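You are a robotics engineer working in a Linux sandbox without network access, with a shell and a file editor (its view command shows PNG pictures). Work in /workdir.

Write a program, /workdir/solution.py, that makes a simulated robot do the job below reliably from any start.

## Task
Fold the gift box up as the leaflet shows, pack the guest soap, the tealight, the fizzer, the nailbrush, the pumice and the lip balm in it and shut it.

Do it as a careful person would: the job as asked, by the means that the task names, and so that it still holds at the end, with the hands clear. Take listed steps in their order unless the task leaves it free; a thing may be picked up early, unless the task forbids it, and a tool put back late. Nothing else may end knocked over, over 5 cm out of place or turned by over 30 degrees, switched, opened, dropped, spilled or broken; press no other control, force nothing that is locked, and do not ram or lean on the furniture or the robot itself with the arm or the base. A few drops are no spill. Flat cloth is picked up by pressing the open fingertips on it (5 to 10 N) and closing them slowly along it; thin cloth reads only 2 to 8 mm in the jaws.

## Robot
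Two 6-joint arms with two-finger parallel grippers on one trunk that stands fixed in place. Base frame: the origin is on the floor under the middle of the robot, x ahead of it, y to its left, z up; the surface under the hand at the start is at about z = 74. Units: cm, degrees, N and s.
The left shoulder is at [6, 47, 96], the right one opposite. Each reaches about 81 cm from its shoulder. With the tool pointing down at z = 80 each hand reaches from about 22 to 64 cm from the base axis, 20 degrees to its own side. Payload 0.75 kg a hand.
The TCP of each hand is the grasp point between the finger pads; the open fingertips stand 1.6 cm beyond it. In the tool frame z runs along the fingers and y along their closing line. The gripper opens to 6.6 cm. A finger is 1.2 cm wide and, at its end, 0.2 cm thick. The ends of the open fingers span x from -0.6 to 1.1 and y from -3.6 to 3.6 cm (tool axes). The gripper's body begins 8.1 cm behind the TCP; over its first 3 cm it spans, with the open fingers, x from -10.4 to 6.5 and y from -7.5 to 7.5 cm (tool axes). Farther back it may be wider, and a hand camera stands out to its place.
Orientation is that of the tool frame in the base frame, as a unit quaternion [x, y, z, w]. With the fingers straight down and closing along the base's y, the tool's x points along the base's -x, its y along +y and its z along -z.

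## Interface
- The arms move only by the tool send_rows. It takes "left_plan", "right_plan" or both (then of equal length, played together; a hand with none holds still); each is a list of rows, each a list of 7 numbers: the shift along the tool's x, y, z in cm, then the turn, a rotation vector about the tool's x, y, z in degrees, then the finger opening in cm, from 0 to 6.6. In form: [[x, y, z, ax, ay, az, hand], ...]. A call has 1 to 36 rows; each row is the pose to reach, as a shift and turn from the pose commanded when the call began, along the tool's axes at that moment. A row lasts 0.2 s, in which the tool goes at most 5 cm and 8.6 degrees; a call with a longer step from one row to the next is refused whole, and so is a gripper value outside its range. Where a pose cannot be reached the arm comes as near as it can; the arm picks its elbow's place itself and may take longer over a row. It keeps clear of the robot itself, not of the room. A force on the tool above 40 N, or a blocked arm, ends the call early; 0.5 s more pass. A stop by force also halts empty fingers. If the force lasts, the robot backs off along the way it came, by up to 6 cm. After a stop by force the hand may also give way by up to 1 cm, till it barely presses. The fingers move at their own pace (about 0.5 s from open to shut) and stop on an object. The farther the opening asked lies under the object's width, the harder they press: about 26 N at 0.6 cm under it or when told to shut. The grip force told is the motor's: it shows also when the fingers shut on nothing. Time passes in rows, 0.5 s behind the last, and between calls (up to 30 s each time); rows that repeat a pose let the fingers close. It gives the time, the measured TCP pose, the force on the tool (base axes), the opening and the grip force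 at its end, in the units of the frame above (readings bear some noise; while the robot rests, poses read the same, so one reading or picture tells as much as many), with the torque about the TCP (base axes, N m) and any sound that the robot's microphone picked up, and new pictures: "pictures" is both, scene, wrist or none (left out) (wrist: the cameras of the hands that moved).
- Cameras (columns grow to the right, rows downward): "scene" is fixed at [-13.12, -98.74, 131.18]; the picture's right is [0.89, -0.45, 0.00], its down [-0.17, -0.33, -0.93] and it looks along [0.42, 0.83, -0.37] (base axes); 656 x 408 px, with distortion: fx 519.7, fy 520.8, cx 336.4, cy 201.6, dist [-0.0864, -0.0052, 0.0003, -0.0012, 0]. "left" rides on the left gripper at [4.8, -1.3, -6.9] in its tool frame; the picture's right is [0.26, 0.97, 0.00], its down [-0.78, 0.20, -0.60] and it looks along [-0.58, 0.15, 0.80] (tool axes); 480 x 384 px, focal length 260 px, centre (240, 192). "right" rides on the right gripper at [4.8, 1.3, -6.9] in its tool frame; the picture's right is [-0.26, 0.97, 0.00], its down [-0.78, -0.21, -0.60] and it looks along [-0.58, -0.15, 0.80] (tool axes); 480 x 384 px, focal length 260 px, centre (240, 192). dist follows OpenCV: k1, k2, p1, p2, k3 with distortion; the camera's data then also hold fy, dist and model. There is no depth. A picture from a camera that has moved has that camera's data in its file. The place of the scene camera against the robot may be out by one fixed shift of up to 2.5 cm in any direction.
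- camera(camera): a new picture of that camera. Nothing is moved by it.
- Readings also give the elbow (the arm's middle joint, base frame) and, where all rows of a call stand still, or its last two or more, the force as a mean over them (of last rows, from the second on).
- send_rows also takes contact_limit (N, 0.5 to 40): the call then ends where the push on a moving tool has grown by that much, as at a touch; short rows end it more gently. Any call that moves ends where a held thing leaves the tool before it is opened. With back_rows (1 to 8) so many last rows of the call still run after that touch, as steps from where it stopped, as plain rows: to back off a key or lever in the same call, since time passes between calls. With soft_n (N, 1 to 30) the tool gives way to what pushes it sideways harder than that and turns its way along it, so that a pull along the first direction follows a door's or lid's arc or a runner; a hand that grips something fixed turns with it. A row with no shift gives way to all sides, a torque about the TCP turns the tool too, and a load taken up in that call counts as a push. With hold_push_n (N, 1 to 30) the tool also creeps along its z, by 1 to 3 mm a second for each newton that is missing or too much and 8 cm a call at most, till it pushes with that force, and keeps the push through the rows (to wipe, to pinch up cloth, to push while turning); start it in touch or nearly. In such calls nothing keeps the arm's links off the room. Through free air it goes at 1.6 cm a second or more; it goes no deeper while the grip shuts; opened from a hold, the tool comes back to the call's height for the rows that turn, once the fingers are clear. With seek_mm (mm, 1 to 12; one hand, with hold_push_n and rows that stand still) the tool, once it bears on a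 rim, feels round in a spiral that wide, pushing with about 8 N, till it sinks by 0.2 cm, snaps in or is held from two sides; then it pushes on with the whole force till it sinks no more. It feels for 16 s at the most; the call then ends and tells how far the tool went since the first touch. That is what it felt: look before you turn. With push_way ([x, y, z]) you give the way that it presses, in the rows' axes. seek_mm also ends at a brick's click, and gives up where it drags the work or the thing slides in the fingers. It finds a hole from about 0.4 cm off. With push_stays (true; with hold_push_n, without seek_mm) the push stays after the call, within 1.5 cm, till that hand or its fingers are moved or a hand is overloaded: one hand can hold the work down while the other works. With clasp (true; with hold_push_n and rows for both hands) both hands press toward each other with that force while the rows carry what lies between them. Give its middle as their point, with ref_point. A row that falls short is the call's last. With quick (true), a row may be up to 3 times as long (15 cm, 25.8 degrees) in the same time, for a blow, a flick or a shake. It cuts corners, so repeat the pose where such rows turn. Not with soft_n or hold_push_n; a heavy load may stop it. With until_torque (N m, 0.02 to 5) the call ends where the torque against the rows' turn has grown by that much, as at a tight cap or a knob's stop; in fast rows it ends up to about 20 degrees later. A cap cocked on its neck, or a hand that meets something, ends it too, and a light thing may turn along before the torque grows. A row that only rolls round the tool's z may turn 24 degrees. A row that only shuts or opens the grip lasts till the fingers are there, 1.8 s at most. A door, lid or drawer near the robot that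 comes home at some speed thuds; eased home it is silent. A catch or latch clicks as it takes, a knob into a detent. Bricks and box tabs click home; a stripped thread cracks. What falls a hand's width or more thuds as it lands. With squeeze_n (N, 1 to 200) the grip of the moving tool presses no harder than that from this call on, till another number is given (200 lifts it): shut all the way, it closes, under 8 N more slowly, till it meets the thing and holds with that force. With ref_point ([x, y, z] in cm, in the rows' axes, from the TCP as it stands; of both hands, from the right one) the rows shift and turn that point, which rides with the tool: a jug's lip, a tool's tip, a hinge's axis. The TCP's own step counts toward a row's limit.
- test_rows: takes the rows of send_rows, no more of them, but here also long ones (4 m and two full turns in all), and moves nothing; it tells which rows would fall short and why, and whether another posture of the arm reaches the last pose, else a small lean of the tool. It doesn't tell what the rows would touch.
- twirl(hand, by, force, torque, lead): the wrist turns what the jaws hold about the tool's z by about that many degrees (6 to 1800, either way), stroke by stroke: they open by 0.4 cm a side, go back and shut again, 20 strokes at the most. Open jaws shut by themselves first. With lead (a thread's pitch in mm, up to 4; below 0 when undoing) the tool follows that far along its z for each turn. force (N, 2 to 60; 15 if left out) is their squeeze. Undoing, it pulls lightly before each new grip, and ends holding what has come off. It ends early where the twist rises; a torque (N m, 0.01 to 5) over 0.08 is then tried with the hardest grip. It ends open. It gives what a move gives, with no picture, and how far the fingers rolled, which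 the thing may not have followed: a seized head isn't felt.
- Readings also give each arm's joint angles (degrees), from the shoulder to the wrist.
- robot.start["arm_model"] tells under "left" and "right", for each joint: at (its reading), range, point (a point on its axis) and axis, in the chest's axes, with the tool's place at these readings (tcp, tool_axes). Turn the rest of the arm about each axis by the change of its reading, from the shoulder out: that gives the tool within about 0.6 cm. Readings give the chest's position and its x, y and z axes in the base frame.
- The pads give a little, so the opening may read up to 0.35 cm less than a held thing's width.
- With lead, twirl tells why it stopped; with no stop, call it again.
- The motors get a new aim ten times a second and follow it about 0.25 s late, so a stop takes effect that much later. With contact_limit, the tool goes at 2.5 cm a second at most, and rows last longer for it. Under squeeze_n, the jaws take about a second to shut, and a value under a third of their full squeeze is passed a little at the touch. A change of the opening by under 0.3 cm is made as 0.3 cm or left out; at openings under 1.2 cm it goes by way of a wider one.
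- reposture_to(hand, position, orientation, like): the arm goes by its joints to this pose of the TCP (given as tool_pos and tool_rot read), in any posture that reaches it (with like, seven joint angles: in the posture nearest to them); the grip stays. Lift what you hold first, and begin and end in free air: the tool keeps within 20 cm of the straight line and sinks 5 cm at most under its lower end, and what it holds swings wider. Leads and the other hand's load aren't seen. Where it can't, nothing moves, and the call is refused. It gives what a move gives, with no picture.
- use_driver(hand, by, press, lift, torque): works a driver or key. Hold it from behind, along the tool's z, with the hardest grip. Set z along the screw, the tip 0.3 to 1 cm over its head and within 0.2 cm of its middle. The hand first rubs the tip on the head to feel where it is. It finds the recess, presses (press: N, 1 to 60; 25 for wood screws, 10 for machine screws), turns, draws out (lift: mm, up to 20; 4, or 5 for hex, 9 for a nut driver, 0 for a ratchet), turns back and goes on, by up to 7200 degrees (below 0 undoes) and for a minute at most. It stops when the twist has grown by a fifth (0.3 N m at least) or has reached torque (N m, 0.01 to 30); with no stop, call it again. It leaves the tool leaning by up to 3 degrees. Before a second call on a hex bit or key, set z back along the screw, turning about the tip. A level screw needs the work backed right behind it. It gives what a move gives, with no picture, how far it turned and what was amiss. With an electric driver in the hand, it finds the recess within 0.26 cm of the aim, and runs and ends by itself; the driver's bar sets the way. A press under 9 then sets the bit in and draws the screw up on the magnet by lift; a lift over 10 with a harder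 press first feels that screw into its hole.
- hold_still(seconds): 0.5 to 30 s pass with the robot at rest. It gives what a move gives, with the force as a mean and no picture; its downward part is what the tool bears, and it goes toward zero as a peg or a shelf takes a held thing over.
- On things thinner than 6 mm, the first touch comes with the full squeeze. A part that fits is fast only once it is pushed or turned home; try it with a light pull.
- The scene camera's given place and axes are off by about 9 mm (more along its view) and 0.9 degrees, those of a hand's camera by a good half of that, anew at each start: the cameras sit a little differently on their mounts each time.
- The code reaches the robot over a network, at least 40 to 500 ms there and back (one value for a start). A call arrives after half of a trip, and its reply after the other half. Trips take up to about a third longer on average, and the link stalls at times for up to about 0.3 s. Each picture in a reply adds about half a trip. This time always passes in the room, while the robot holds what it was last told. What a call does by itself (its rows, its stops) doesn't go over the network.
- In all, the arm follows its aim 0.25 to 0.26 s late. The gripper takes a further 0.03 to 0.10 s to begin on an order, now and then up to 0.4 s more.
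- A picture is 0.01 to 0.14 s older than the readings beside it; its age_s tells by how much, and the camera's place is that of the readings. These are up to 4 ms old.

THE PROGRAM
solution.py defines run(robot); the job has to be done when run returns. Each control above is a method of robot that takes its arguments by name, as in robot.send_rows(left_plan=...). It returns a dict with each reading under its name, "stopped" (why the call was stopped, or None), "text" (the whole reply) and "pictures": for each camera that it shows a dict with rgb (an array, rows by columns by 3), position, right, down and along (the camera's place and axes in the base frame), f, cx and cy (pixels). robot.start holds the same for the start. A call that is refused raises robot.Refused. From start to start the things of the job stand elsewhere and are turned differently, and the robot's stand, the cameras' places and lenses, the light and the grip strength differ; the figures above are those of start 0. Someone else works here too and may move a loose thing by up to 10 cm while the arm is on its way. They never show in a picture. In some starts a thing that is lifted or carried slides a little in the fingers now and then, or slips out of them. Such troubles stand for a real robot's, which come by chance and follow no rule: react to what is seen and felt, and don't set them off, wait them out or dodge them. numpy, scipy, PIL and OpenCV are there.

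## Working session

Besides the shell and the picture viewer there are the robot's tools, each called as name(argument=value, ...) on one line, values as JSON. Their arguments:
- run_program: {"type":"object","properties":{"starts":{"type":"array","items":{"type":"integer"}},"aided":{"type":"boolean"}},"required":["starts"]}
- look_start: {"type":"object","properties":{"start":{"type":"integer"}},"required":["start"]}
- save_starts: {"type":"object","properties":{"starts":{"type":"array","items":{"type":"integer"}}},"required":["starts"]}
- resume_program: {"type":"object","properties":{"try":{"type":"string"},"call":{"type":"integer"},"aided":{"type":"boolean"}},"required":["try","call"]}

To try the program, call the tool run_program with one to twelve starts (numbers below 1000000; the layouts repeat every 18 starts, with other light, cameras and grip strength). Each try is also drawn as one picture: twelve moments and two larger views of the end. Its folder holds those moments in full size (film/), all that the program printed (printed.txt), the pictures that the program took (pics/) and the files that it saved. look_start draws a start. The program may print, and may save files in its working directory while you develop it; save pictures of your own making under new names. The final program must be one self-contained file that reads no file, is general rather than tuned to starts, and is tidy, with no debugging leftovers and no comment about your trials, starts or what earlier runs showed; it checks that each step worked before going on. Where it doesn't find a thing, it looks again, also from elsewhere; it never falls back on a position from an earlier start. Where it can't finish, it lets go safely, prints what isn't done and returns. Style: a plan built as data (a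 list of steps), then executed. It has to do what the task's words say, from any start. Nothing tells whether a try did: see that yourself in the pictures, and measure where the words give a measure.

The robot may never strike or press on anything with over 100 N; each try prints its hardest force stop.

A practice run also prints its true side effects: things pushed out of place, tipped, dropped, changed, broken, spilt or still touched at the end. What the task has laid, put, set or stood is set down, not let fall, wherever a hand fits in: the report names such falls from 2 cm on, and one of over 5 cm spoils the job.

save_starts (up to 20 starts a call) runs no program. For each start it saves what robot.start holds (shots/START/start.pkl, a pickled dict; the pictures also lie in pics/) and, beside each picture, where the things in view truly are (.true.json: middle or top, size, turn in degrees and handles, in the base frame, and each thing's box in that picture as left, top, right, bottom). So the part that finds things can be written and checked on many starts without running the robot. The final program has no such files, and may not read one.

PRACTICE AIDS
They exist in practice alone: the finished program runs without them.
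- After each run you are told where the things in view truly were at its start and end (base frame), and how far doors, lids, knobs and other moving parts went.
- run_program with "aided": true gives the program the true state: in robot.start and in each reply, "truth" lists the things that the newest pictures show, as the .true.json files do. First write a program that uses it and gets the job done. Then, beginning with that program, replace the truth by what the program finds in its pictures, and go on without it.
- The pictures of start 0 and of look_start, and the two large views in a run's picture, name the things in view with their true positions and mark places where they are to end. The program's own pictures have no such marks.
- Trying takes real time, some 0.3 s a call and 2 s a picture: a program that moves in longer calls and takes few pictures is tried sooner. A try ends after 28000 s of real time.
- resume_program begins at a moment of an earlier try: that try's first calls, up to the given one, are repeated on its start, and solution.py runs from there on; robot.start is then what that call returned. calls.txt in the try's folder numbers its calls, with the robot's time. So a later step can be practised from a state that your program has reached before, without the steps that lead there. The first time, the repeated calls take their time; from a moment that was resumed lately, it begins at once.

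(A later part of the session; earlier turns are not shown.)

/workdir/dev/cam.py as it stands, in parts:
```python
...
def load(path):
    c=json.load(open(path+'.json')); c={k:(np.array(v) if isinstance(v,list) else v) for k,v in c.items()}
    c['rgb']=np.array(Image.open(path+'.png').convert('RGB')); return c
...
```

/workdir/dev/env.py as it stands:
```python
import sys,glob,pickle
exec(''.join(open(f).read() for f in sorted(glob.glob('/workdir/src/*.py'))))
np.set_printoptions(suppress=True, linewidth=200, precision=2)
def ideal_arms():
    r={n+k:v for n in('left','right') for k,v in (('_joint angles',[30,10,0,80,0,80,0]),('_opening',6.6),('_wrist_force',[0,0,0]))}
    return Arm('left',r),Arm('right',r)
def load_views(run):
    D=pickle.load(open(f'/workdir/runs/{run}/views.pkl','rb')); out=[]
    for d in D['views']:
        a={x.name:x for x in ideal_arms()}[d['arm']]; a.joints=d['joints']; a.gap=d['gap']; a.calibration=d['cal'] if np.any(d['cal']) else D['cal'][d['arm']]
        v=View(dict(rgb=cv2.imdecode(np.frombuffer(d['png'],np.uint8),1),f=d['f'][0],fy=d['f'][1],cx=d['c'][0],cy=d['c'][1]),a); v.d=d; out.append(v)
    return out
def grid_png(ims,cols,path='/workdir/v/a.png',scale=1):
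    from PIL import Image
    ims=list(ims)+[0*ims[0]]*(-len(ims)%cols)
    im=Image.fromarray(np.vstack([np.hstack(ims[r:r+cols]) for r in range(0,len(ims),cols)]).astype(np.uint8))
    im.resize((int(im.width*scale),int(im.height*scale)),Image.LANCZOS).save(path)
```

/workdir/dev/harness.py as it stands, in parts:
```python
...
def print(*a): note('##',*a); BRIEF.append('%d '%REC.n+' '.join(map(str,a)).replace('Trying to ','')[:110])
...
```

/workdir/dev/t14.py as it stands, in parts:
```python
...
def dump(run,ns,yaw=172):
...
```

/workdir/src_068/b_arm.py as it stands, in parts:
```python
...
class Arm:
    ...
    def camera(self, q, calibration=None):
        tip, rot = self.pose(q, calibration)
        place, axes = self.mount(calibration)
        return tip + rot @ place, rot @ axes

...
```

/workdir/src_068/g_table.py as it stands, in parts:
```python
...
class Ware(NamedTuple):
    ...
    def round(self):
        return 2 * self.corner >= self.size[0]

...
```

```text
truly, parts that move: gift box right front ear turns from 90 (shut) to 0 (open) degrees: -0 at the start, -78.9 to 171.6 on the way, 89.6 at the end; gift box right side turns from 90 (shut) to 0 (open) degrees: 0 at the start, 0 to 161.9 on the way, 90.3 at the end; gift box front wall turns from 90 (shut) to 0 (open) degrees: -0 at the start, -0 to 90.7 on the way, 89.4 at the end; gift box wall top turns from 90 (shut) to 0 (open) degrees: -0 at the start, -1.6 to 98.4 on the way, 81.8 at the end; gift box inner wall turns from 90 (shut) to 0 (open) degrees: 0 at the start, -1.2 to 109.4 on the way, 97.3 at the end; gift box right back ear turns from 90 (shut) to 0 (open) degrees: 0 at the start, -78.9 to 168.2 on the way, 89.4 at the end; gift box lid flap turns from 90 (shut) to 0 (open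) degrees: 0 at the start, 0 to 120.8 on the way, 84.4 at the end; gift box right lid wing turns from 90 (shut) to 0 (open) degrees: 0 at the start, 0 to 172 on the way, 88.5 at the end
The box is folded, packed and shut.

start 105: the program ran to its end; ended at 1095 s after 449 calls; force stops 0; side effects: none; picture: runs/068_start105/film.png
truly, at the start (base frame, cm): gift box middle [39.7, 0.5, 74.1], turned 155.0 degrees; guest soap middle [37.5, 29.7, 74.9], turned 149.0 degrees; gift box inside top [39.6, 0.3, 74.3], turned 155.0 degrees; tealight middle [34.0, 36.6, 74.8], turned 114.0 degrees; fizzer middle [48.4, 35.9, 74.9], turned 45.0 degrees; nailbrush middle [35.1, -38.5, 74.9], turned 71.0 degrees; pumice middle [47.9, -30.3, 74.9], turned -123.0 degrees; lip balm middle [60.8, -39.3, 74.9], turned -165.0 degrees; gift box right front ear middle [33.5, 14.4, 74.1], turned to -0.0 degrees (shut 90.0, open 0.0); gift box wall top middle [45.0, 11.8, 74.1], turned to -0.0 degrees (shut 90.0, open 0.0); gift box inner wall middle [46.1, 14.2, 74.1], turned to 0.0 degrees (shut 90.0, open 0.0); gift box front wall middle [43.8, 9.4, 74.1], turned to -0.0 degrees (shut 90.0, open 0.0); gift box left lid wing middle [41.1, -21.5, 74.1], turned to 0.0 degrees (shut 90.0, open 0.0); gift box lid middle [31.7, -16.8, 74.1], turned to 0.0 degrees (shut 90.0, open 0.0); gift box right side middle [29.3, 5.3, 74.1], turned to 0.0 degrees (shut 90.0, open 0.0); gift box left back ear middle [46.1, -13.2, 74.1], turned to 0.0 degrees (shut 90.0, open 0.0)
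truly, at the end (base frame, cm): gift box inside top [37.8, -6.0, 74.3], turned -176.0 degrees; gift box back wall middle [38.4, -13.3, 76.5], turned to 87.5 degrees (shut 90.0, open 0.0); gift box lid middle [37.8, -6.5, 78.5], turned to 95.2 degrees (shut 90.0, open 0.0); gift box left lid wing middle [46.5, -5.7, 76.7], turned to 88.9 degrees (shut 90.0, open 0.0); gift box left side middle [46.9, -5.2, 76.5], turned to 89.7 degrees (shut 90.0, open 0.0); gift box right lid wing middle [29.1, -7.0, 76.7], turned to 89.1 degrees (shut 90.0, open 0.0); gift box right side middle [28.7, -6.5, 76.5], turned to 89.7 degrees (shut 90.0, open 0.0); gift box wall top middle [37.3, 1.2, 78.9], turned to 82.2 degrees (shut 90.0, open 0.0); gift box front wall middle [37.2, 1.6, 76.5], turned to 89.4 degrees (shut 90.0, open 0.0); gift box inner wall middle [37.3, 0.9, 76.6], turned to 96.8 degrees (shut 90.0, open 0.0)
truly, parts that move: gift box right front ear turns from 90 (shut) to 0 (open) degrees: -0 at the start, -78.9 to 167.8 on the way, 89.6 at the end; gift box wall top turns from 90 (shut) to 0 (open) degrees: -0 at the start, -1.1 to 98.7 on the way, 82.2 at the end; gift box inner wall turns from 90 (shut) to 0 (open) degrees: 0 at the start, -0.8 to 109.4 on the way, 96.8 at the end; gift box front wall turns from 90 (shut) to 0 (open) degrees: -0 at the start, -0 to 90.8 on the way, 89.4 at the end; gift box left lid wing turns from 90 (shut) to 0 (open) degrees: 0 at the start, 0 to 172 on the way, 88.9 at the end; gift box lid turns from 90 (shut) to 0 (open) degrees: 0 at the start, -0.8 to 95.2 on the way, 95.2 at the end; gift box right side turns from 90 (shut) to 0 (open) degrees: 0 at the start, 0 to 161.4 on the way, 89.7 at the end; gift box left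 back ear turns from 90 (shut) to 0 (open) degrees: 0 at the start, -78.8 to 158.2 on the way, 89.4 at the end
Trying to shut the lid: the lid does not stay shut.
The box is folded, packed and shut.

start 106: the program ran to its end; ended at 1189 s after 460 calls; force stops 0; side effects: none; picture: runs/068_start106/film.png
truly, at the start (base frame, cm): gift box middle [42.5, -7.0, 74.1], turned -145.0 degrees; guest soap middle [44.1, 22.3, 74.9], turned -138.0 degrees; gift box inside top [42.6, -7.2, 74.3], turned -145.0 degrees; tealight middle [34.6, 26.3, 74.8], turned -81.0 degrees; fizzer middle [51.4, 32.5, 74.9], turned -140.0 degrees; nailbrush middle [47.4, -39.9, 74.9], turned 39.0 degrees; pumice middle [62.2, -36.7, 74.9], turned -79.0 degrees; lip balm middle [41.1, -49.8, 74.9], turned -123.0 degrees; gift box right lid wing middle [44.8, -28.9, 74.1], turned to 0.0 degrees (shut 90.0, open 0.0); gift box right back ear middle [38.5, -21.6, 74.1], turned to 0.0 degrees (shut 90.0, open 0.0); gift box lid middle [53.2, -22.7, 74.1], turned to 0.0 degrees (shut 90.0, open 0.0); gift box back wall middle [48.0, -15.1, 74.1], turned to -0.0 degrees (shut 90.0, open 0.0); gift box right side middle [33.0, -13.6, 74.1], turned to 0.0 degrees (shut 90.0, open 0.0); gift box inner wall middle [33.9, 5.4, 74.1], turned to 0.0 degrees (shut 90.0, open 0.0); gift box lid flap middle [58.2, -30.0, 74.1], turned to 0.0 degrees (shut 90.0, open 0.0); gift box wall top middle [35.4, 3.2, 74.1], turned to -0.0 degrees (shut 90.0, open 0.0)
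truly, at the end (base frame, cm): gift box middle [37.4, -7.0, 74.1], turned -176.0 degrees; guest soap middle [41.8, -9.8, 75.2], turned -87.0 degrees; gift box inside top [37.4, -7.2, 74.3], turned -176.0 degrees; tealight middle [36.0, -4.3, 75.1], turned 163.0 degrees; fizzer middle [31.6, -4.5, 75.2], turned 162.0 degrees; nailbrush middle [37.4, -10.5, 75.2], turned -87.0 degrees; pumice middle [32.5, -10.3, 75.2], turned -85.0 degrees; lip balm middle [41.1, -3.7, 75.2], turned 90.0 degrees; gift box back wall middle [37.8, -14.5, 76.5], turned to 87.5 degrees (shut 90.0, open 0.0); gift box left back ear middle [44.2, -13.7, 76.4], turned to 89.5 degrees (shut 90.0, open 0.0); gift box right back ear middle [31.3, -14.5, 76.5], turned to 89.4 degrees (shut 90.0, open 0.0); gift box lid middle [37.4, -7.7, 78.5], turned to 95.2 degrees (shut 90.0, open 0.0); gift box left lid wing middle [46.0, -7.0, 76.7], turned to 92.4 degrees (shut 90.0, open 0.0); gift box left side middle [46.4, -6.5, 76.5], turned to 91.6 degrees (shut 90.0, open 0.0); gift box right lid wing middle [28.7, -8.1, 76.7], turned to 90.5 degrees (shut 90.0, open 0.0); gift box right side middle [28.2, -7.6, 76.5], turned to 89.7 degrees (shut 90.0, open 0.0)
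truly, parts that move: gift box right lid wing turns from 90 (shut) to 0 (open) degrees: 0 at the start, 0 to 172 on the way, 90.5 at the end; gift box right back ear turns from 90 (shut) to 0 (open) degrees: 0 at the start, -78.9 to 168.5 on the way, 89.4 at the end; gift box lid turns from 90 (shut) to 0 (open) degrees: 0 at the start, -2.1 to 95.2 on the way, 95.2 at the end; gift box back wall turns from 90 (shut) to 0 (open) degrees: -0 at the start, -0.4 to 90.6 on the way, 87.5 at the end; gift box right side turns from 90 (shut) to 0 (open) degrees: 0 at the start, 0 to 161.5 on the way, 89.7 at the end; gift box inner wall turns from 90 (shut) to 0 (open) degrees: 0 at the start, -0.8 to 109.7 on the way, 98.2 at the end; gift box lid flap turns from 90 (shut) to 0 (open) degrees: 0 at the start, 0 to 122.9 on the way, 84.4 at the end; gift box wall top turns from 90 (shut) to 0 (open) degrees: -0 at the start, -0 to 98.5 on the way, 80.8 at the end
The box is folded, packed and shut.

start 107: the program ran to its end; ended at 1108 s after 440 calls; force stops 0; side effects: none; picture: runs/068_start107/film.png
truly, at the start (base frame, cm): gift box middle [41.2, 0.0, 74.1], turned 38.0 degrees; guest soap middle [30.8, 36.6, 74.9], turned 43.0 degrees; gift box inside top [41.1, 0.1, 74.3], turned 38.0 degrees; tealight middle [45.9, 26.1, 74.8], turned 11.0 degrees; fizzer middle [51.4, 34.4, 74.9], turned -141.0 degrees; nailbrush middle [38.4, -30.1, 74.9], turned 36.0 degrees; pumice middle [49.7, -46.2, 74.9], turned -162.0 degrees; lip balm middle [48.0, -29.7, 74.9], turned -10.0 degrees; gift box lid middle [29.5, 15.0, 74.1], turned to -0.0 degrees (shut 90.0, open 0.0); gift box right lid wing middle [37.6, 21.7, 74.1], turned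 to 0.0 degrees (shut 90.0, open 0.0); gift box back wall middle [35.2, 7.7, 74.1], turned to -0.0 degrees (shut 90.0, open 0.0); gift box lid flap middle [24.1, 21.9, 74.1], turned to 0.0 degrees (shut 90.0, open 0.0); gift box right back ear middle [44.3, 14.7, 74.1], turned to 0.0 degrees (shut 90.0, open 0.0); gift box left lid wing middle [21.1, 8.8, 74.1], turned to 0.0 degrees (shut 90.0, open 0.0); gift box left back ear middle [26.2, 0.6, 74.1], turned to 0.0 degrees (shut 90.0, open 0.0); gift box left front ear middle [38.3, -15.0, 74.1], turned to -0.0 degrees (shut 90.0, open 0.0)
truly, at the end (base frame, cm): gift box inside top [37.2, -8.2, 74.3], turned -2.0 degrees; gift box wall top middle [36.9, -15.5, 78.9], turned to 82.3 degrees (shut 90.0, open 0.0); gift box front wall middle [36.9, -15.8, 76.5], turned to 89.4 degrees (shut 90.0, open 0.0); gift box inner wall middle [36.9, -15.1, 76.6], turned to 96.7 degrees (shut 90.0, open 0.0); gift box lid middle [37.2, -7.7, 78.5], turned to 95.2 degrees (shut 90.0, open 0.0); gift box right side middle [46.3, -8.8, 76.5], turned to 89.7 degrees (shut 90.0, open 0.0); gift box left side middle [28.1, -8.0, 76.5], turned to 90.6 degrees (shut 90.0, open 0.0); leaflet middle [72.5, -16.8, 87.3], turned -85.0 degrees
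truly, parts that move: gift box lid turns from 90 (shut) to 0 (open) degrees: -0 at the start, -0.4 to 95.2 on the way, 95.2 at the end; gift box right lid wing turns from 90 (shut) to 0 (open) degrees: 0 at the start, 0 to 172 on the way, 89.5 at the end; gift box back wall turns from 90 (shut) to 0 (open) degrees: -0 at the start, -0.1 to 90.6 on the way, 87.5 at the end; gift box lid flap turns from 90 (shut) to 0 (open) degrees: 0 at the start, 0 to 123.5 on the way, 84.4 at the end; gift box right back ear turns from 90 (shut) to 0 (open) degrees: 0 at the start, -77.7 to 147.4 on the way, 89.6 at the end; gift box left lid wing turns from 90 (shut) to 0 (open) degrees: 0 at the start, 0 to 172 on the way, 88.4 at the end; gift box left back ear turns from 90 (shut) to 0 (open) degrees: 0 at the start, -78.9 to 167.9 on the way, 89.4 at the end; gift box left front ear turns from 90 (shut) to 0 (open) degrees: -0 at the start, -78.9 to 163.2 on the way, 89.6 at the end
The box is folded, packed and shut.

start 108: the program ran to its end; ended at 1294 s after 534 calls; force stops 0; side effects: none; picture: runs/068_start108/film.png
truly, at the start (base frame, cm): gift box middle [42.5, 11.0, 74.1], turned 179.0 degrees; guest soap middle [32.1, 39.8, 74.9], turned -34.0 degrees; gift box inside top [42.5, 10.8, 74.3], turned 179.0 degrees; tealight middle [49.9, 47.4, 74.8], turned -75.0 degrees; fizzer middle [41.1, 34.4, 74.9], turned 77.0 degrees; nailbrush middle [54.8, -31.2, 74.9], turned 130.0 degrees; pumice middle [64.9, -18.9, 74.9], turned -116.0 degrees; lip balm middle [36.8, -27.8, 74.9], turned 26.0 degrees; gift box right lid wing middle [31.8, -8.2, 74.1], turned to 0.0 degrees (shut 90.0, open 0.0); gift box lid middle [42.3, -8.0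, 74.1], turned to 0.0 degrees (shut 90.0, open 0.0); gift box lid flap middle [42.1, -16.8, 74.1], turned to 0.0 degrees (shut 90.0, open 0.0); gift box right back ear middle [30.9, 1.5, 74.1], turned to 0.0 degrees (shut 90.0, open 0.0); gift box back wall middle [42.4, 1.2, 74.1], turned to -0.0 degrees (shut 90.0, open 0.0); gift box right front ear middle [31.2, 21.2, 74.1], turned to -0.0 degrees (shut 90.0, open 0.0); gift box front wall middle [42.7, 20.8, 74.1], turned to -0.0 degrees (shut 90.0, open 0.0); gift box wall top middle [42.7, 23.5, 74.1], turned to -0.0 degrees (shut 90.0, open 0.0)
truly, at the end (base frame, cm): gift box middle [35.5, 0.0, 74.1], turned 180.0 degrees; guest soap middle [40.0, -2.8, 75.2], turned 90.0 degrees; gift box inside top [35.5, -0.2, 74.3], turned 180.0 degrees; tealight middle [34.3, 2.4, 75.1], turned 164.0 degrees; fizzer middle [29.6, 2.8, 75.2], turned 31.0 degrees; nailbrush middle [35.2, -3.0, 75.2], turned 90.0 degrees; pumice middle [30.4, -3.0, 75.2], turned -91.0 degrees; lip balm middle [39.8, 2.8, 75.2], turned -63.0 degrees; gift box wall top middle [35.6, 7.1, 78.9], turned to 80.5 degrees (shut 90.0, open 0.0); gift box front wall middle [35.6, 7.4, 76.5], turned to 89.5 degrees (shut 90.0, open 0.0); gift box left back ear middle [41.9, -7.2, 76.5], turned to 89.4 degrees (shut 90.0, open 0.0); gift box back wall middle [35.4, -7.5, 76.5], turned to 87.5 degrees (shut 90.0, open 0.0); gift box inner wall middle [35.6, 6.7, 76.7], turned to 98.5 degrees (shut 90.0, open 0.0); gift box right back ear middle [28.9, -7.1, 76.5], turned to 89.7 degrees (shut 90.0, open 0.0); gift box lid middle [35.5, -0.7, 78.5], turned to 95.2 degrees (shut 90.0, open 0.0); leaflet middle [70.9, 12.7, 87.3], turned -88.0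 degrees
truly, parts that move: gift box right lid wing turns from 90 (shut) to 0 (open) degrees: 0 at the start, 0 to 171.8 on the way, 88.7 at the end; gift box lid turns from 90 (shut) to 0 (open) degrees: 0 at the start, -0.1 to 95.2 on the way, 95.2 at the end; gift box lid flap turns from 90 (shut) to 0 (open) degrees: 0 at the start, 0 to 120 on the way, 84.4 at the end; gift box right back ear turns from 90 (shut) to 0 (open) degrees: 0 at the start, -78.9 to 167.6 on the way, 89.7 at the end; gift box back wall turns from 90 (shut) to 0 (open) degrees: -0 at the start, -0.3 to 90.6 on the way, 87.5 at the end; gift box right front ear turns from 90 (shut) to 0 (open) degrees: -0 at the start, -78.9 to 166.1 on the way, 89.6 at the end; gift box front wall turns from 90 (shut) to 0 (open) degrees: -0 at the start, -0 to 90.6 on the way, 89.5 at the end; gift box wall top turns from 90 (shut) to 0 (open) degrees: -0 at the start, -0 to 98.6 on the way, 80.5 at the end
Trying to fold the near wing of the lid: the right wing stays flat.
Trying to fold the near wing of the lid: the right wing stays flat.
The box is folded, packed and shut.

start 109: the program ran to its end; ended at 1266 s after 463 calls; force stops 0; side effects: none; picture: runs/068_start109/film.png
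truly, at the start (base frame, cm): gift box middle [49.9, -15.4, 74.1], turned 14.0 degrees; guest soap middle [50.5, 25.0, 74.9], turned -20.0 degrees; gift box inside top [49.9, -15.2, 74.3], turned 14.0 degrees; tealight middle [46.1, 35.4, 74.8], turned 77.0 degrees; fizzer middle [36.5, 26.5, 74.9], turned -120.0 degrees; nailbrush middle [55.9, -49.7, 74.9], turned -102.0 degrees; pumice middle [34.2, -39.6, 74.9], turned -78.0 degrees; lip balm middle [56.6, -39.7, 74.9], turned 109.0 degrees; gift box left front ear middle [41.2, -27.8, 74.1], turned to -0.0 degrees (shut 90.0, open 0.0); gift box left side middle [38.8, -18.2, 74.1], turned to 0.0 degrees (shut 90.0, open 0.0); gift box left lid wing middle [35.0, 0.8, 74.1], turned to 0.0 degrees (shut 90.0, open 0.0); gift box lid flap middle [43.1, 11.6, 74.1], turned to 0.0 degrees (shut 90.0, open 0.0); gift box front wall middle [52.3, -24.8, 74.1], turned to -0.0 degrees (shut 90.0, open 0.0); gift box wall top middle [53.0, -27.4, 74.1], turned to -0.0 degrees (shut 90.0, open 0.0); gift box lid middle [45.3, 3.1, 74.1], turned to 0.0 degrees (shut 90.0, open 0.0); gift box inner wall middle [53.6, -30.0, 74.1], turned to 0.0 degrees (shut 90.0, open 0.0)
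truly, at the end (base frame, cm): gift box wall top middle [36.8, -15.6, 78.9], turned to 80.1 degrees (shut 90.0, open 0.0); gift box front wall middle [36.8, -15.9, 76.5], turned to 89.5 degrees (shut 90.0, open 0.0); gift box inner wall middle [36.8, -15.2, 76.7], turned to 98.9 degrees (shut 90.0, open 0.0); gift box lid middle [37.1, -7.8, 78.5], turned to 95.2 degrees (shut 90.0, open 0.0); gift box right side middle [46.2, -8.9, 76.5], turned to 91.4 degrees (shut 90.0, open 0.0); gift box left lid wing middle [28.4, -7.6, 76.7], turned to 89.5 degrees (shut 90.0, open 0.0); gift box left side middle [27.9, -8.1, 76.5], turned to 89.7 degrees (shut 90.0, open 0.0)
truly, parts that move: gift box left front ear turns from 90 (shut) to 0 (open) degrees: -0 at the start, -78 to 165.5 on the way, 89.6 at the end; gift box left side turns from 90 (shut) to 0 (open) degrees: 0 at the start, 0 to 160.6 on the way, 89.7 at the end; gift box left lid wing turns from 90 (shut) to 0 (open) degrees: 0 at the start, 0 to 172 on the way, 89.5 at the end; gift box lid flap turns from 90 (shut) to 0 (open) degrees: 0 at the start, 0 to 126 on the way, 84.4 at the end; gift box front wall turns from 90 (shut) to 0 (open) degrees: -0 at the start, -0 to 90.8 on the way, 89.5 at the end; gift box wall top turns from 90 (shut) to 0 (open) degrees: -0 at the start, -0.2 to 98.8 on the way, 80.1 at the end; gift box lid turns from 90 (shut) to 0 (open) degrees: 0 at the start, -1.8 to 95.2 on the way, 95.2 at the end; gift box inner wall turns from 90 (shut) to 0 (open) degrees: 0 at the start, 0 to 110.4 on the way, 98.9 at the end
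The box is folded, packed and shut.
```

```bash
cd /workdir && cmp solution.py final_068.py && ls runs/068_start99 runs/068_start99/film | head -40; ls runs/068_start99/pics | wc -l; cat dev/packed.py; cat dev/inb.py; head -5 runs/068_start99/calls.txt | cut -c1-300
```

```text
runs/068_start99:
calls.txt
film
film.png
pics
printed.txt
solution.py

runs/068_start99/film:
00_0s.png
01_53s.png
02_91s.png
03_148s.png
04_209s.png
05_327s.png
06_457s.png
07_666s.png
08_782s.png
09_965s.png
10_1131s.png
11_1328s.png
280
# packed.py run: the wrist picture after the last thing was laid, for each start
import sys,glob,cv2,numpy as np
tiles=[]
for d in sorted(glob.glob(f'/workdir/runs/{sys.argv[1]}_start*')):
    p=sorted(glob.glob(d+'/pics/*.png'))
    im=cv2.imread(p[-int(sys.argv[2]) if len(sys.argv)>2 else -4]); im=cv2.resize(im[:300,40:440],(320,240)); cv2.putText(im,d.split('start')[1],(4,20),0,0.7,(0,0,255),2); tiles.append(im)
while len(tiles)%4: tiles.append(0*tiles[0])
cv2.imwrite('/workdir/v/a.png',np.vstack([np.hstack(tiles[i:i+4]) for i in range(0,len(tiles),4)]))
exec(open('/workdir/dev/env.py').read())
import pickle,glob
for f in sorted(glob.glob('runs/%s_*/views.pkl'%sys.argv[1])):
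    T=pickle.load(open(f,'rb'))['views'][-1]['truth']; g=T['gift box']; R=rot_z(g['yaw'])
    print(f[5:17],' '.join('%s %s'%(n[:3],((np.array(T[n]['centre'])-g['centre'])@R).round(1)) for n in WARES).replace('  ',' '))
1 1.2 s reposture_to
2 2.1 s reposture_to
3 6.7 s send_rows
4 9.2 s send_rows
5 12.8 s send_rows
```

```bash
cd /workdir && mkdir -p v && python dev/packed.py 068 3 && ls runs/068_start99/pics | tail -40 | grep png | tr '\n' ' '
```

```text
490_left.png 492_right.png 500_left.png 502_left.png 507_left.png 511_left.png 512_left.png 519_right.png 522_right.png 527_right.png 531_right.png 532_right.png 537_right.png 541_right.png 542_right.png 548_right.png 552_right.png 553_right.png 558_left.png 571_left.png 
```

View /workdir/v/a.png

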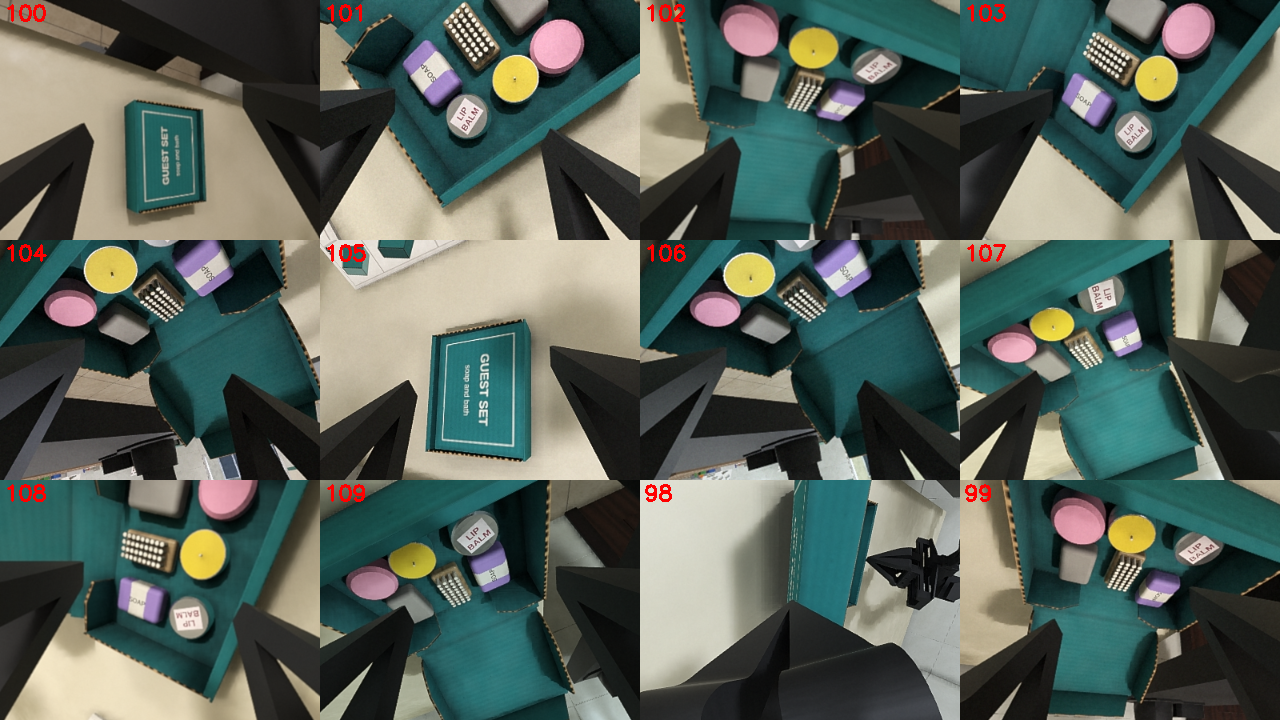

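```bash
cd /workdir && python - <<'E'
import glob,cv2,numpy as np
rows=[]
for s in (98,100,105):
    p=sorted(glob.glob(f'runs/068_start{s}/pics/*.png'))[-9:]
    t=[]
    for f in p:
        im=cv2.resize(cv2.imread(f),(213,170)); cv2.putText(im,f'{s} '+f.split('/')[-1][:5],(4,16),0,0.5,(0,0,255),2); t.append(im)
    rows.append(np.hstack(t))
cv2.imwrite('v/a.png',np.vstack(rows))
E
grep -n -i "stop" runs/068_start99/calls.txt | head; sed -n 400,450p runs/068_start99/calls.txt | tr '\n' ';'; ls runs/068_start99/pics | grep png | tail -50 | tr '\n' ' '
```

```text
400 1018.8 s send_rows;401 1022.3 s send_rows;402 1025.1 s send_rows;403 1026.7 s send_rows;404 1029.3 s send_rows;405 1035.8 s send_rows;406 1042.8 s send_rows;407 1045.2 s send_rows;408 1050.0 s send_rows;409 1051.8 s send_rows;410 1059.5 s send_rows;411 1061.8 s send_rows;412 1064.1 s send_rows;413 1065.1 s send_rows;414 1070.3 s send_rows;415 1073.3 s send_rows;416 1074.4 s send_rows;417 1077.3 s send_rows;418 1078.3 s reposture_to;419 1080.9 s send_rows;420 1081.9 s reposture_to;421 1084.3 s send_rows;422 1086.6 s send_rows;423 1089.4 s send_rows;424 1090.7 s send_rows;425 1093.2 s send_rows;426 1097.6 s send_rows;427 1099.3 s send_rows;428 1104.8 s send_rows;429 1108.1 s send_rows;430 1109.7 s send_rows;431 1111.6 s send_rows;432 1114.2 s send_rows;433 1118.2 s send_rows;434 1121.2 s send_rows;435 1122.7 s send_rows;436 1124.4 s send_rows;437 1126.2 s send_rows;438 1131.4 s send_rows;439 1133.4 s send_rows;440 1134.9 s send_rows;441 1137.4 s send_rows;442 1141.1 s send_rows;443 1144.5 s send_rows;444 1145.7 s send_rows;445 1148.0 s send_rows;446 1153.0 s send_rows;447 1154.8 s send_rows;448 1159.2 s send_rows;449 1162.4 s send_rows;450 1163.9 s send_rows;358_left.png 358_right.png 363_right.png 364_right.png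 369_left.png 375_left.png 375_right.png 376_left.png 389_left.png 392_right.png 397_left.png 405_left.png 408_right.png 413_left.png 418_left.png 422_left.png 431_left.png 433_right.png 441_right.png 443_left.png 448_left.png 452_left.png 453_left.png 461_left.png 462_left.png 467_left.png 468_right.png 479_right.png 481_left.png 486_left.png 490_left.png 492_right.png 500_left.png 502_left.png 507_left.png 511_left.png 512_left.png 519_right.png 522_right.png 527_right.png 531_right.png 532_right.png 537_right.png 541_right.png 542_right.png 548_right.png 552_right.png 553_right.png 558_left.png 571_left.png 
```

View /workdir/v/a.png

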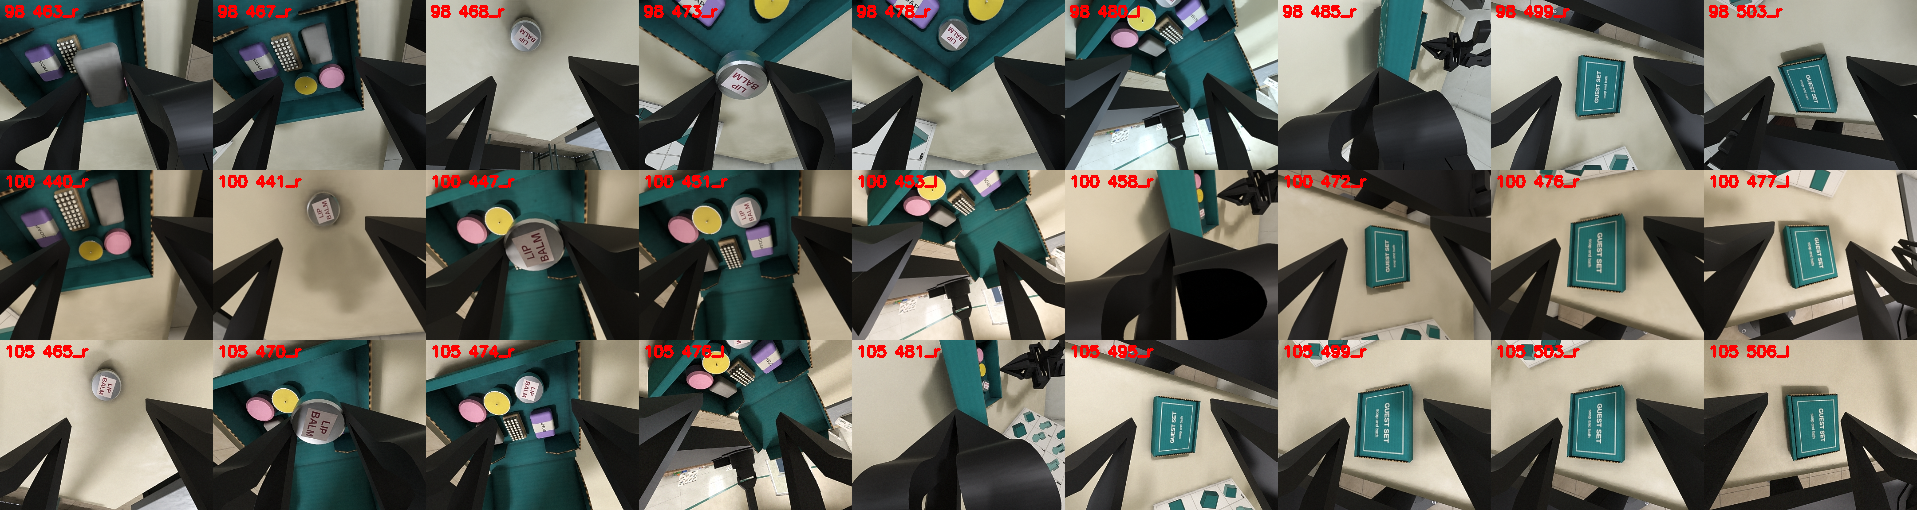

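```bash
cd /workdir && python - <<'E'
import glob,cv2,numpy as np,json
names='441_right 443_left 448_left 452_left 453_left 461_left 462_left 467_left 468_right 479_right 481_left 486_left 490_left 492_right 500_left 502_left'.split()
t=[]
for n in names:
    im=cv2.resize(cv2.imread(f'runs/068_start99/pics/{n}.png'),(360,288)); cv2.putText(im,n,(4,20),0,0.7,(0,0,255),2); t.append(im)
    j=json.load(open(f'runs/068_start99/pics/{n}.json')); print(n,np.round(j['position'],1),np.round(j['along'],2))
cv2.imwrite('v/a.png',np.vstack([np.hstack(t[i:i+4]) for i in range(0,16,4)]))
E
```

```text
441_right [ 33.4  -8.3 108.6] [ 0.1   0.41 -0.91]
443_left [39.5 37.  90.6] [ 0.55  0.17 -0.82]
448_left [30.8 15.4 91.2] [ 0.14 -0.55 -0.82]
452_left [31.5 15.5 91.3] [ 0.14 -0.54 -0.83]
453_left [26.7 13.9 90.6] [ 0.14 -0.68 -0.72]
461_left [ 34.8  17.2 109.6] [ 0.08 -0.41 -0.91]
462_left [27.9 29.7 87.6] [-0.34 -0.82 -0.45]
467_left [33.   2.4 88.1] [ 0.73 -0.49 -0.47]
468_right [ 41.9 -19.9 106.4] [-0.09  0.51 -0.85]
479_right [ 24.  -16.6 106.3] [ 0.43  0.31 -0.85]
481_left [30.1 28.6 87.8] [-0.54 -0.71 -0.45]
486_left [38.2  0.2 88.3] [ 0.45 -0.75 -0.48]
490_left [38.6  0.2 88.1] [ 0.45 -0.74 -0.49]
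492_right [ 30.8 -12.   89.4] [ 0.06  0.82 -0.57]
500_left [ 39.9  25.  101.6] [-0.11 -0.53 -0.84]
502_left [34.8 42.2 87.8] [-0.54 -0.72 -0.44]
```

View /workdir/v/a.png

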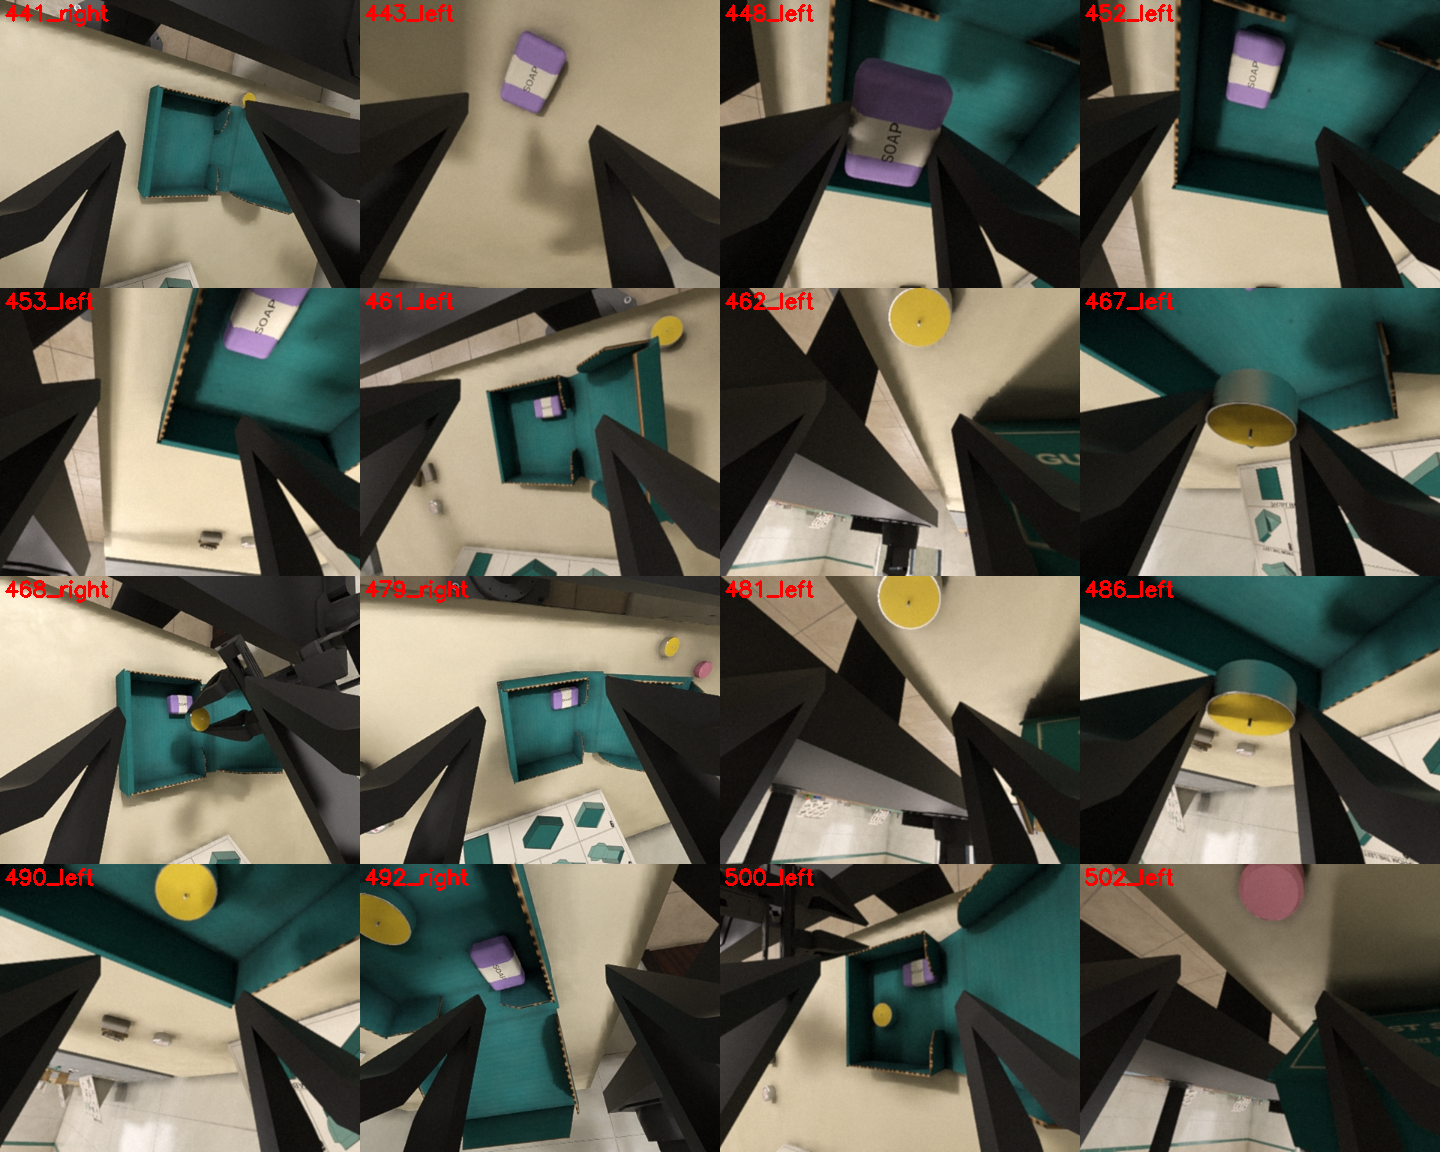

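View /workdir/runs/068_start99/film.png

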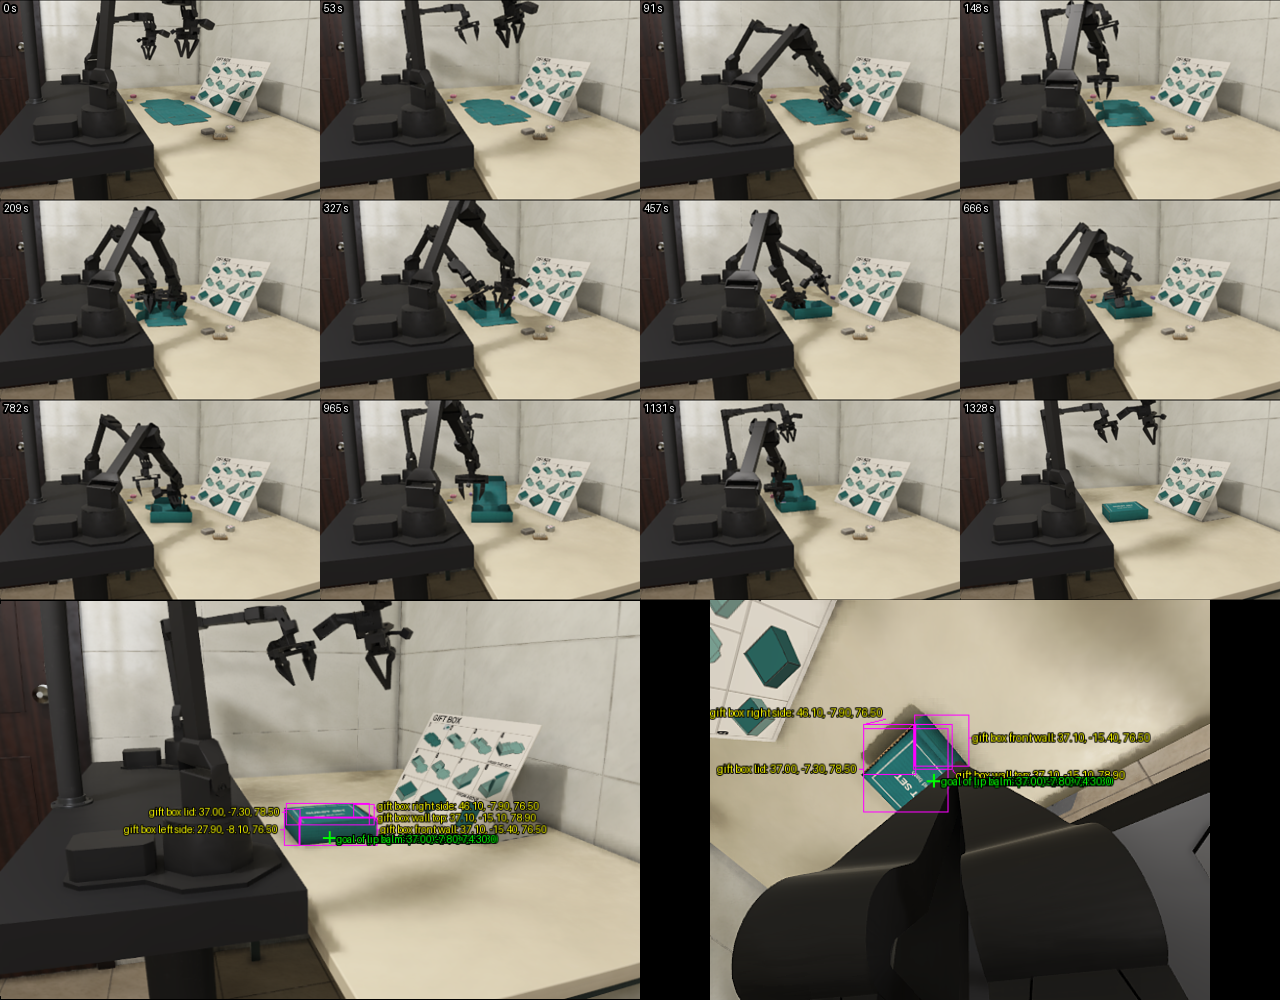

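```bash
cd /workdir && cat runs/068_start99/pics/467_left.json; echo; for n in 462_left 467_left 468_right 479_right 481_left 486_left; do python -c "
import json;j=json.load(open('runs/068_start99/pics/$n.json'));print('$n',{k:j[k] for k in j if k not in('right','down','along','dist')})"; done; grep -c . runs/068_start99/calls.txt; grep -v "send_rows" runs/068_start99/calls.txt | tr '\n' ';'; ls runs/068_start99/pics | grep png | tail -3; tail -3 runs/068_start99/calls.txt
```

```text
{"position": [33.02, 2.4, 88.11], "right": [0.5204, 0.8497, -0.0849], "down": [0.4442, -0.1845, 0.8767], "along": [0.7293, -0.4941, -0.4734], "f": 259.9, "cx": 240.0, "cy": 192.0, "age_s": 0.034}
462_left {'position': [27.9, 29.73, 87.6], 'f': 259.9, 'cx': 240.0, 'cy': 192.0, 'age_s': 0.035}
467_left {'position': [33.02, 2.4, 88.11], 'f': 259.9, 'cx': 240.0, 'cy': 192.0, 'age_s': 0.034}
468_right {'position': [41.91, -19.91, 106.4], 'f': 259.9, 'cx': 240.0, 'cy': 192.0, 'age_s': 0.034}
479_right {'position': [24.04, -16.64, 106.32], 'f': 259.9, 'cx': 240.0, 'cy': 192.0, 'age_s': 0.034}
481_left {'position': [30.07, 28.62, 87.8], 'f': 259.9, 'cx': 240.0, 'cy': 192.0, 'age_s': 0.034}
486_left {'position': [38.15, 0.19, 88.31], 'f': 259.9, 'cx': 240.0, 'cy': 192.0, 'age_s': 0.02}
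511
1 1.2 s reposture_to;2 2.1 s reposture_to;177 414.7 s reposture_to;181 422.8 s reposture_to;210 510.9 s reposture_to;213 518.6 s reposture_to;418 1078.3 s reposture_to;420 1081.9 s reposture_to;553_right.png
558_left.png
571_left.png
509 1322.0 s send_rows
510 1323.8 s send_rows
511 1327.5 s send_rows
```

View /workdir/runs/068_start99/pics/468_right.png

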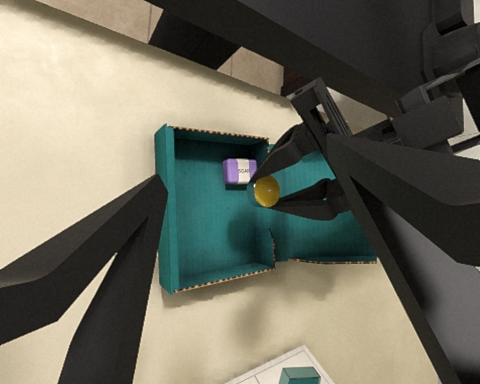

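```bash
cd /workdir && cat > solution.py <<'E'
import pickle


def run(robot):
    print(robot.start["text"])
    out = {"start": {k: v for k, v in robot.start.items() if k != "pictures"}}
    for name in ("scene", "left", "right"):
        reply = robot.camera(camera=name)
        out[name] = reply.get("truth")
    pickle.dump(out, open("moment.pkl", "wb"))
E
```

```text
(no output)
```

resume_program(try="068_start99", call=416, aided=true)

```text
start 99: the program ran to its end; ended at 1076 s after 3 calls; force stops 1, the hardest at 46 N; side effects: none; picture: runs/069_start99/film.png
truly, at the start (base frame, cm): gift box middle [44.5, -4.4, 74.1], turned 3.0 degrees; guest soap middle [66.4, 21.2, 74.9], turned 10.0 degrees; gift box inside top [44.5, -4.3, 74.3], turned 3.0 degrees; tealight middle [25.5, 22.1, 74.8], turned 41.0 degrees; fizzer middle [30.2, 35.8, 74.9], turned -24.0 degrees; nailbrush middle [48.6, -41.5, 74.9], turned -21.0 degrees; pumice middle [46.7, -35.0, 74.9], turned 10.0 degrees; lip balm middle [56.9, -35.1, 74.9], turned 30.0 degrees; gift box left back ear middle [32.4, 4.6, 74.1], turned to 0.0 degrees (shut 90.0, open 0.0); gift box left lid wing middle [32.9, 14.3, 74.1], turned to 0.0 degrees (shut 90.0, open 0.0); gift box back wall middle [43.9, 5.3, 74.1], turned to -0.0 degrees (shut 90.0, open 0.0); gift box lid middle [43.4, 14.6, 74.1], turned to 0.0 degrees (shut 90.0, open 0.0); gift box left side middle [33.0, -5.1, 74.1], turned to 0.0 degrees (shut 90.0, open 0.0); gift box inner wall middle [45.3, -19.5, 74.1], turned to 0.0 degrees (shut 90.0, open 0.0); gift box lid flap middle [42.9, 23.4, 74.1], turned to 0.0 degrees (shut 90.0, open 0.0); gift box wall top middle [45.2, -16.9, 74.1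], turned to -0.0 degrees (shut 90.0, open 0.0)
truly, at the end (base frame, cm): gift box middle [40.4, -4.5, 74.1], turned 7.0 degrees; guest soap middle [35.3, -0.6, 75.2], turned 98.0 degrees; tealight middle [25.4, 22.4, 74.8], turned 42.0 degrees; fizzer middle [30.2, 35.8, 74.9], turned -24.0 degrees; nailbrush middle [48.6, -41.5, 74.9], turned -21.0 degrees; pumice middle [46.7, -35.0, 74.9], turned 10.0 degrees; lip balm middle [56.9, -35.1, 74.9], turned 30.0 degrees; gift box left lid wing middle [30.0, 10.3, 82.6], turned to 89.3 degrees (shut 90.0, open 0.0); gift box lid middle [38.5, 12.2, 81.0], turned to 9.5 degrees (shut 90.0, open 0.0); gift box lid flap middle [38.0, 16.8, 87.2], turned to 69.2 degrees (shut 90.0, open 0.0); gift box left back ear middle [33.2, 1.9, 76.4], turned to 87.3 degrees (shut 90.0, open 0.0); gift box back wall middle [39.4, 4.9, 75.4], turned to 30.6 degrees (shut 90.0, open 0.0); gift box right lid wing middle [47.3, 12.2, 82.5], turned to 90.5 degrees (shut 90.0, open 0.0); gift box right back ear middle [46.0, 3.5, 76.4], turned to 86.5 degrees (shut 90.0, open 0.0); gift box left side middle [31.4, -5.5, 76.5], turned to 91.5 degrees (shut 90.0, open 0.0); gift box right side middle [49.5, -3.4, 76.5], turned to 91.1 degrees (shut 90.0, open 0.0)
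truly, parts that move: gift box left back ear turns from 90 (shut) to 0 (open) degrees: 0 at the start, -78.8 to 168.9 on the way, 87.3 at the end; gift box left lid wing turns from 90 (shut) to 0 (open) degrees: 0 at the start, 0 to 171.1 on the way, 89.3 at the end; gift box back wall turns from 90 (shut) to 0 (open) degrees: -0 at the start, -0.1 to 90.6 on the way, 30.6 at the end; gift box lid turns from 90 (shut) to 0 (open) degrees: 0 at the start, -1.8 to 33.9 on the way, 9.5 at the end; gift box left side turns from 90 (shut) to 0 (open) degrees: 0 at the start, 0 to 160.9 on the way, 91.5 at the end; gift box inner wall turns from 90 (shut) to 0 (open) degrees: 0 at the start, -0.9 to 109.8 on the way, 98.7 at the end; gift box lid flap turns from 90 (shut) to 0 (open) degrees: 0 at the start, 0 to 125.9 on the way, 69.2 at the end; gift box wall top turns from 90 (shut) to 0 (open) degrees: -0 at the start, -1.3 to 98.6 on the way, 80.3 at the end
time: 1074.4
left_tool_pos: [24.74, 22.82, 76.22]
left_tool_rot: [0.843, 0.478, -0.226, 0.1]
left_wrist_force: [-0.1, -0.9, 0.8]
left_wrist_torque: [0.04, 0.08, 0.03]
left_opening: 5.62
left_finger_force: 0.1
left_joint angles: [34.0, 23.3, 0.0, 132.8, 51.8, 37.3, -132.5]
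left_elbow: [20.4, 37.3, 121.19]
right_tool_pos: [40.81, -31.19, 109.81]
right_tool_rot: [-0.18, 0.975, 0.032, 0.13]
right_wrist_force: [5.1, 3.0, 4.2]
right_wrist_torque: [-0.07, 0.11, -0.01]
right_opening: 6.57
right_finger_force: 0.1
right_joint angles: [24.5, -5.4, 0.0, 90.4, -0.1, 79.8, 3.6]
right_elbow: [8.81, -45.7, 126.41]
left joints allow a turn about the tool's z of: [40.0, -300.0]
chest position: [0.01, 0.0, 96.0]
chest axes: [[1.0, -0.0001, -0.0001], [0.0001, 1.0, 0.0], [0.0001, 0.0, 1.0]]
stops so far: 1, the hardest at 46 N
stopped in row 2 (left hand): the force on the tool passed its limit at 46 N (the readings are from after the stop); the commanded pose is now the measured one
```

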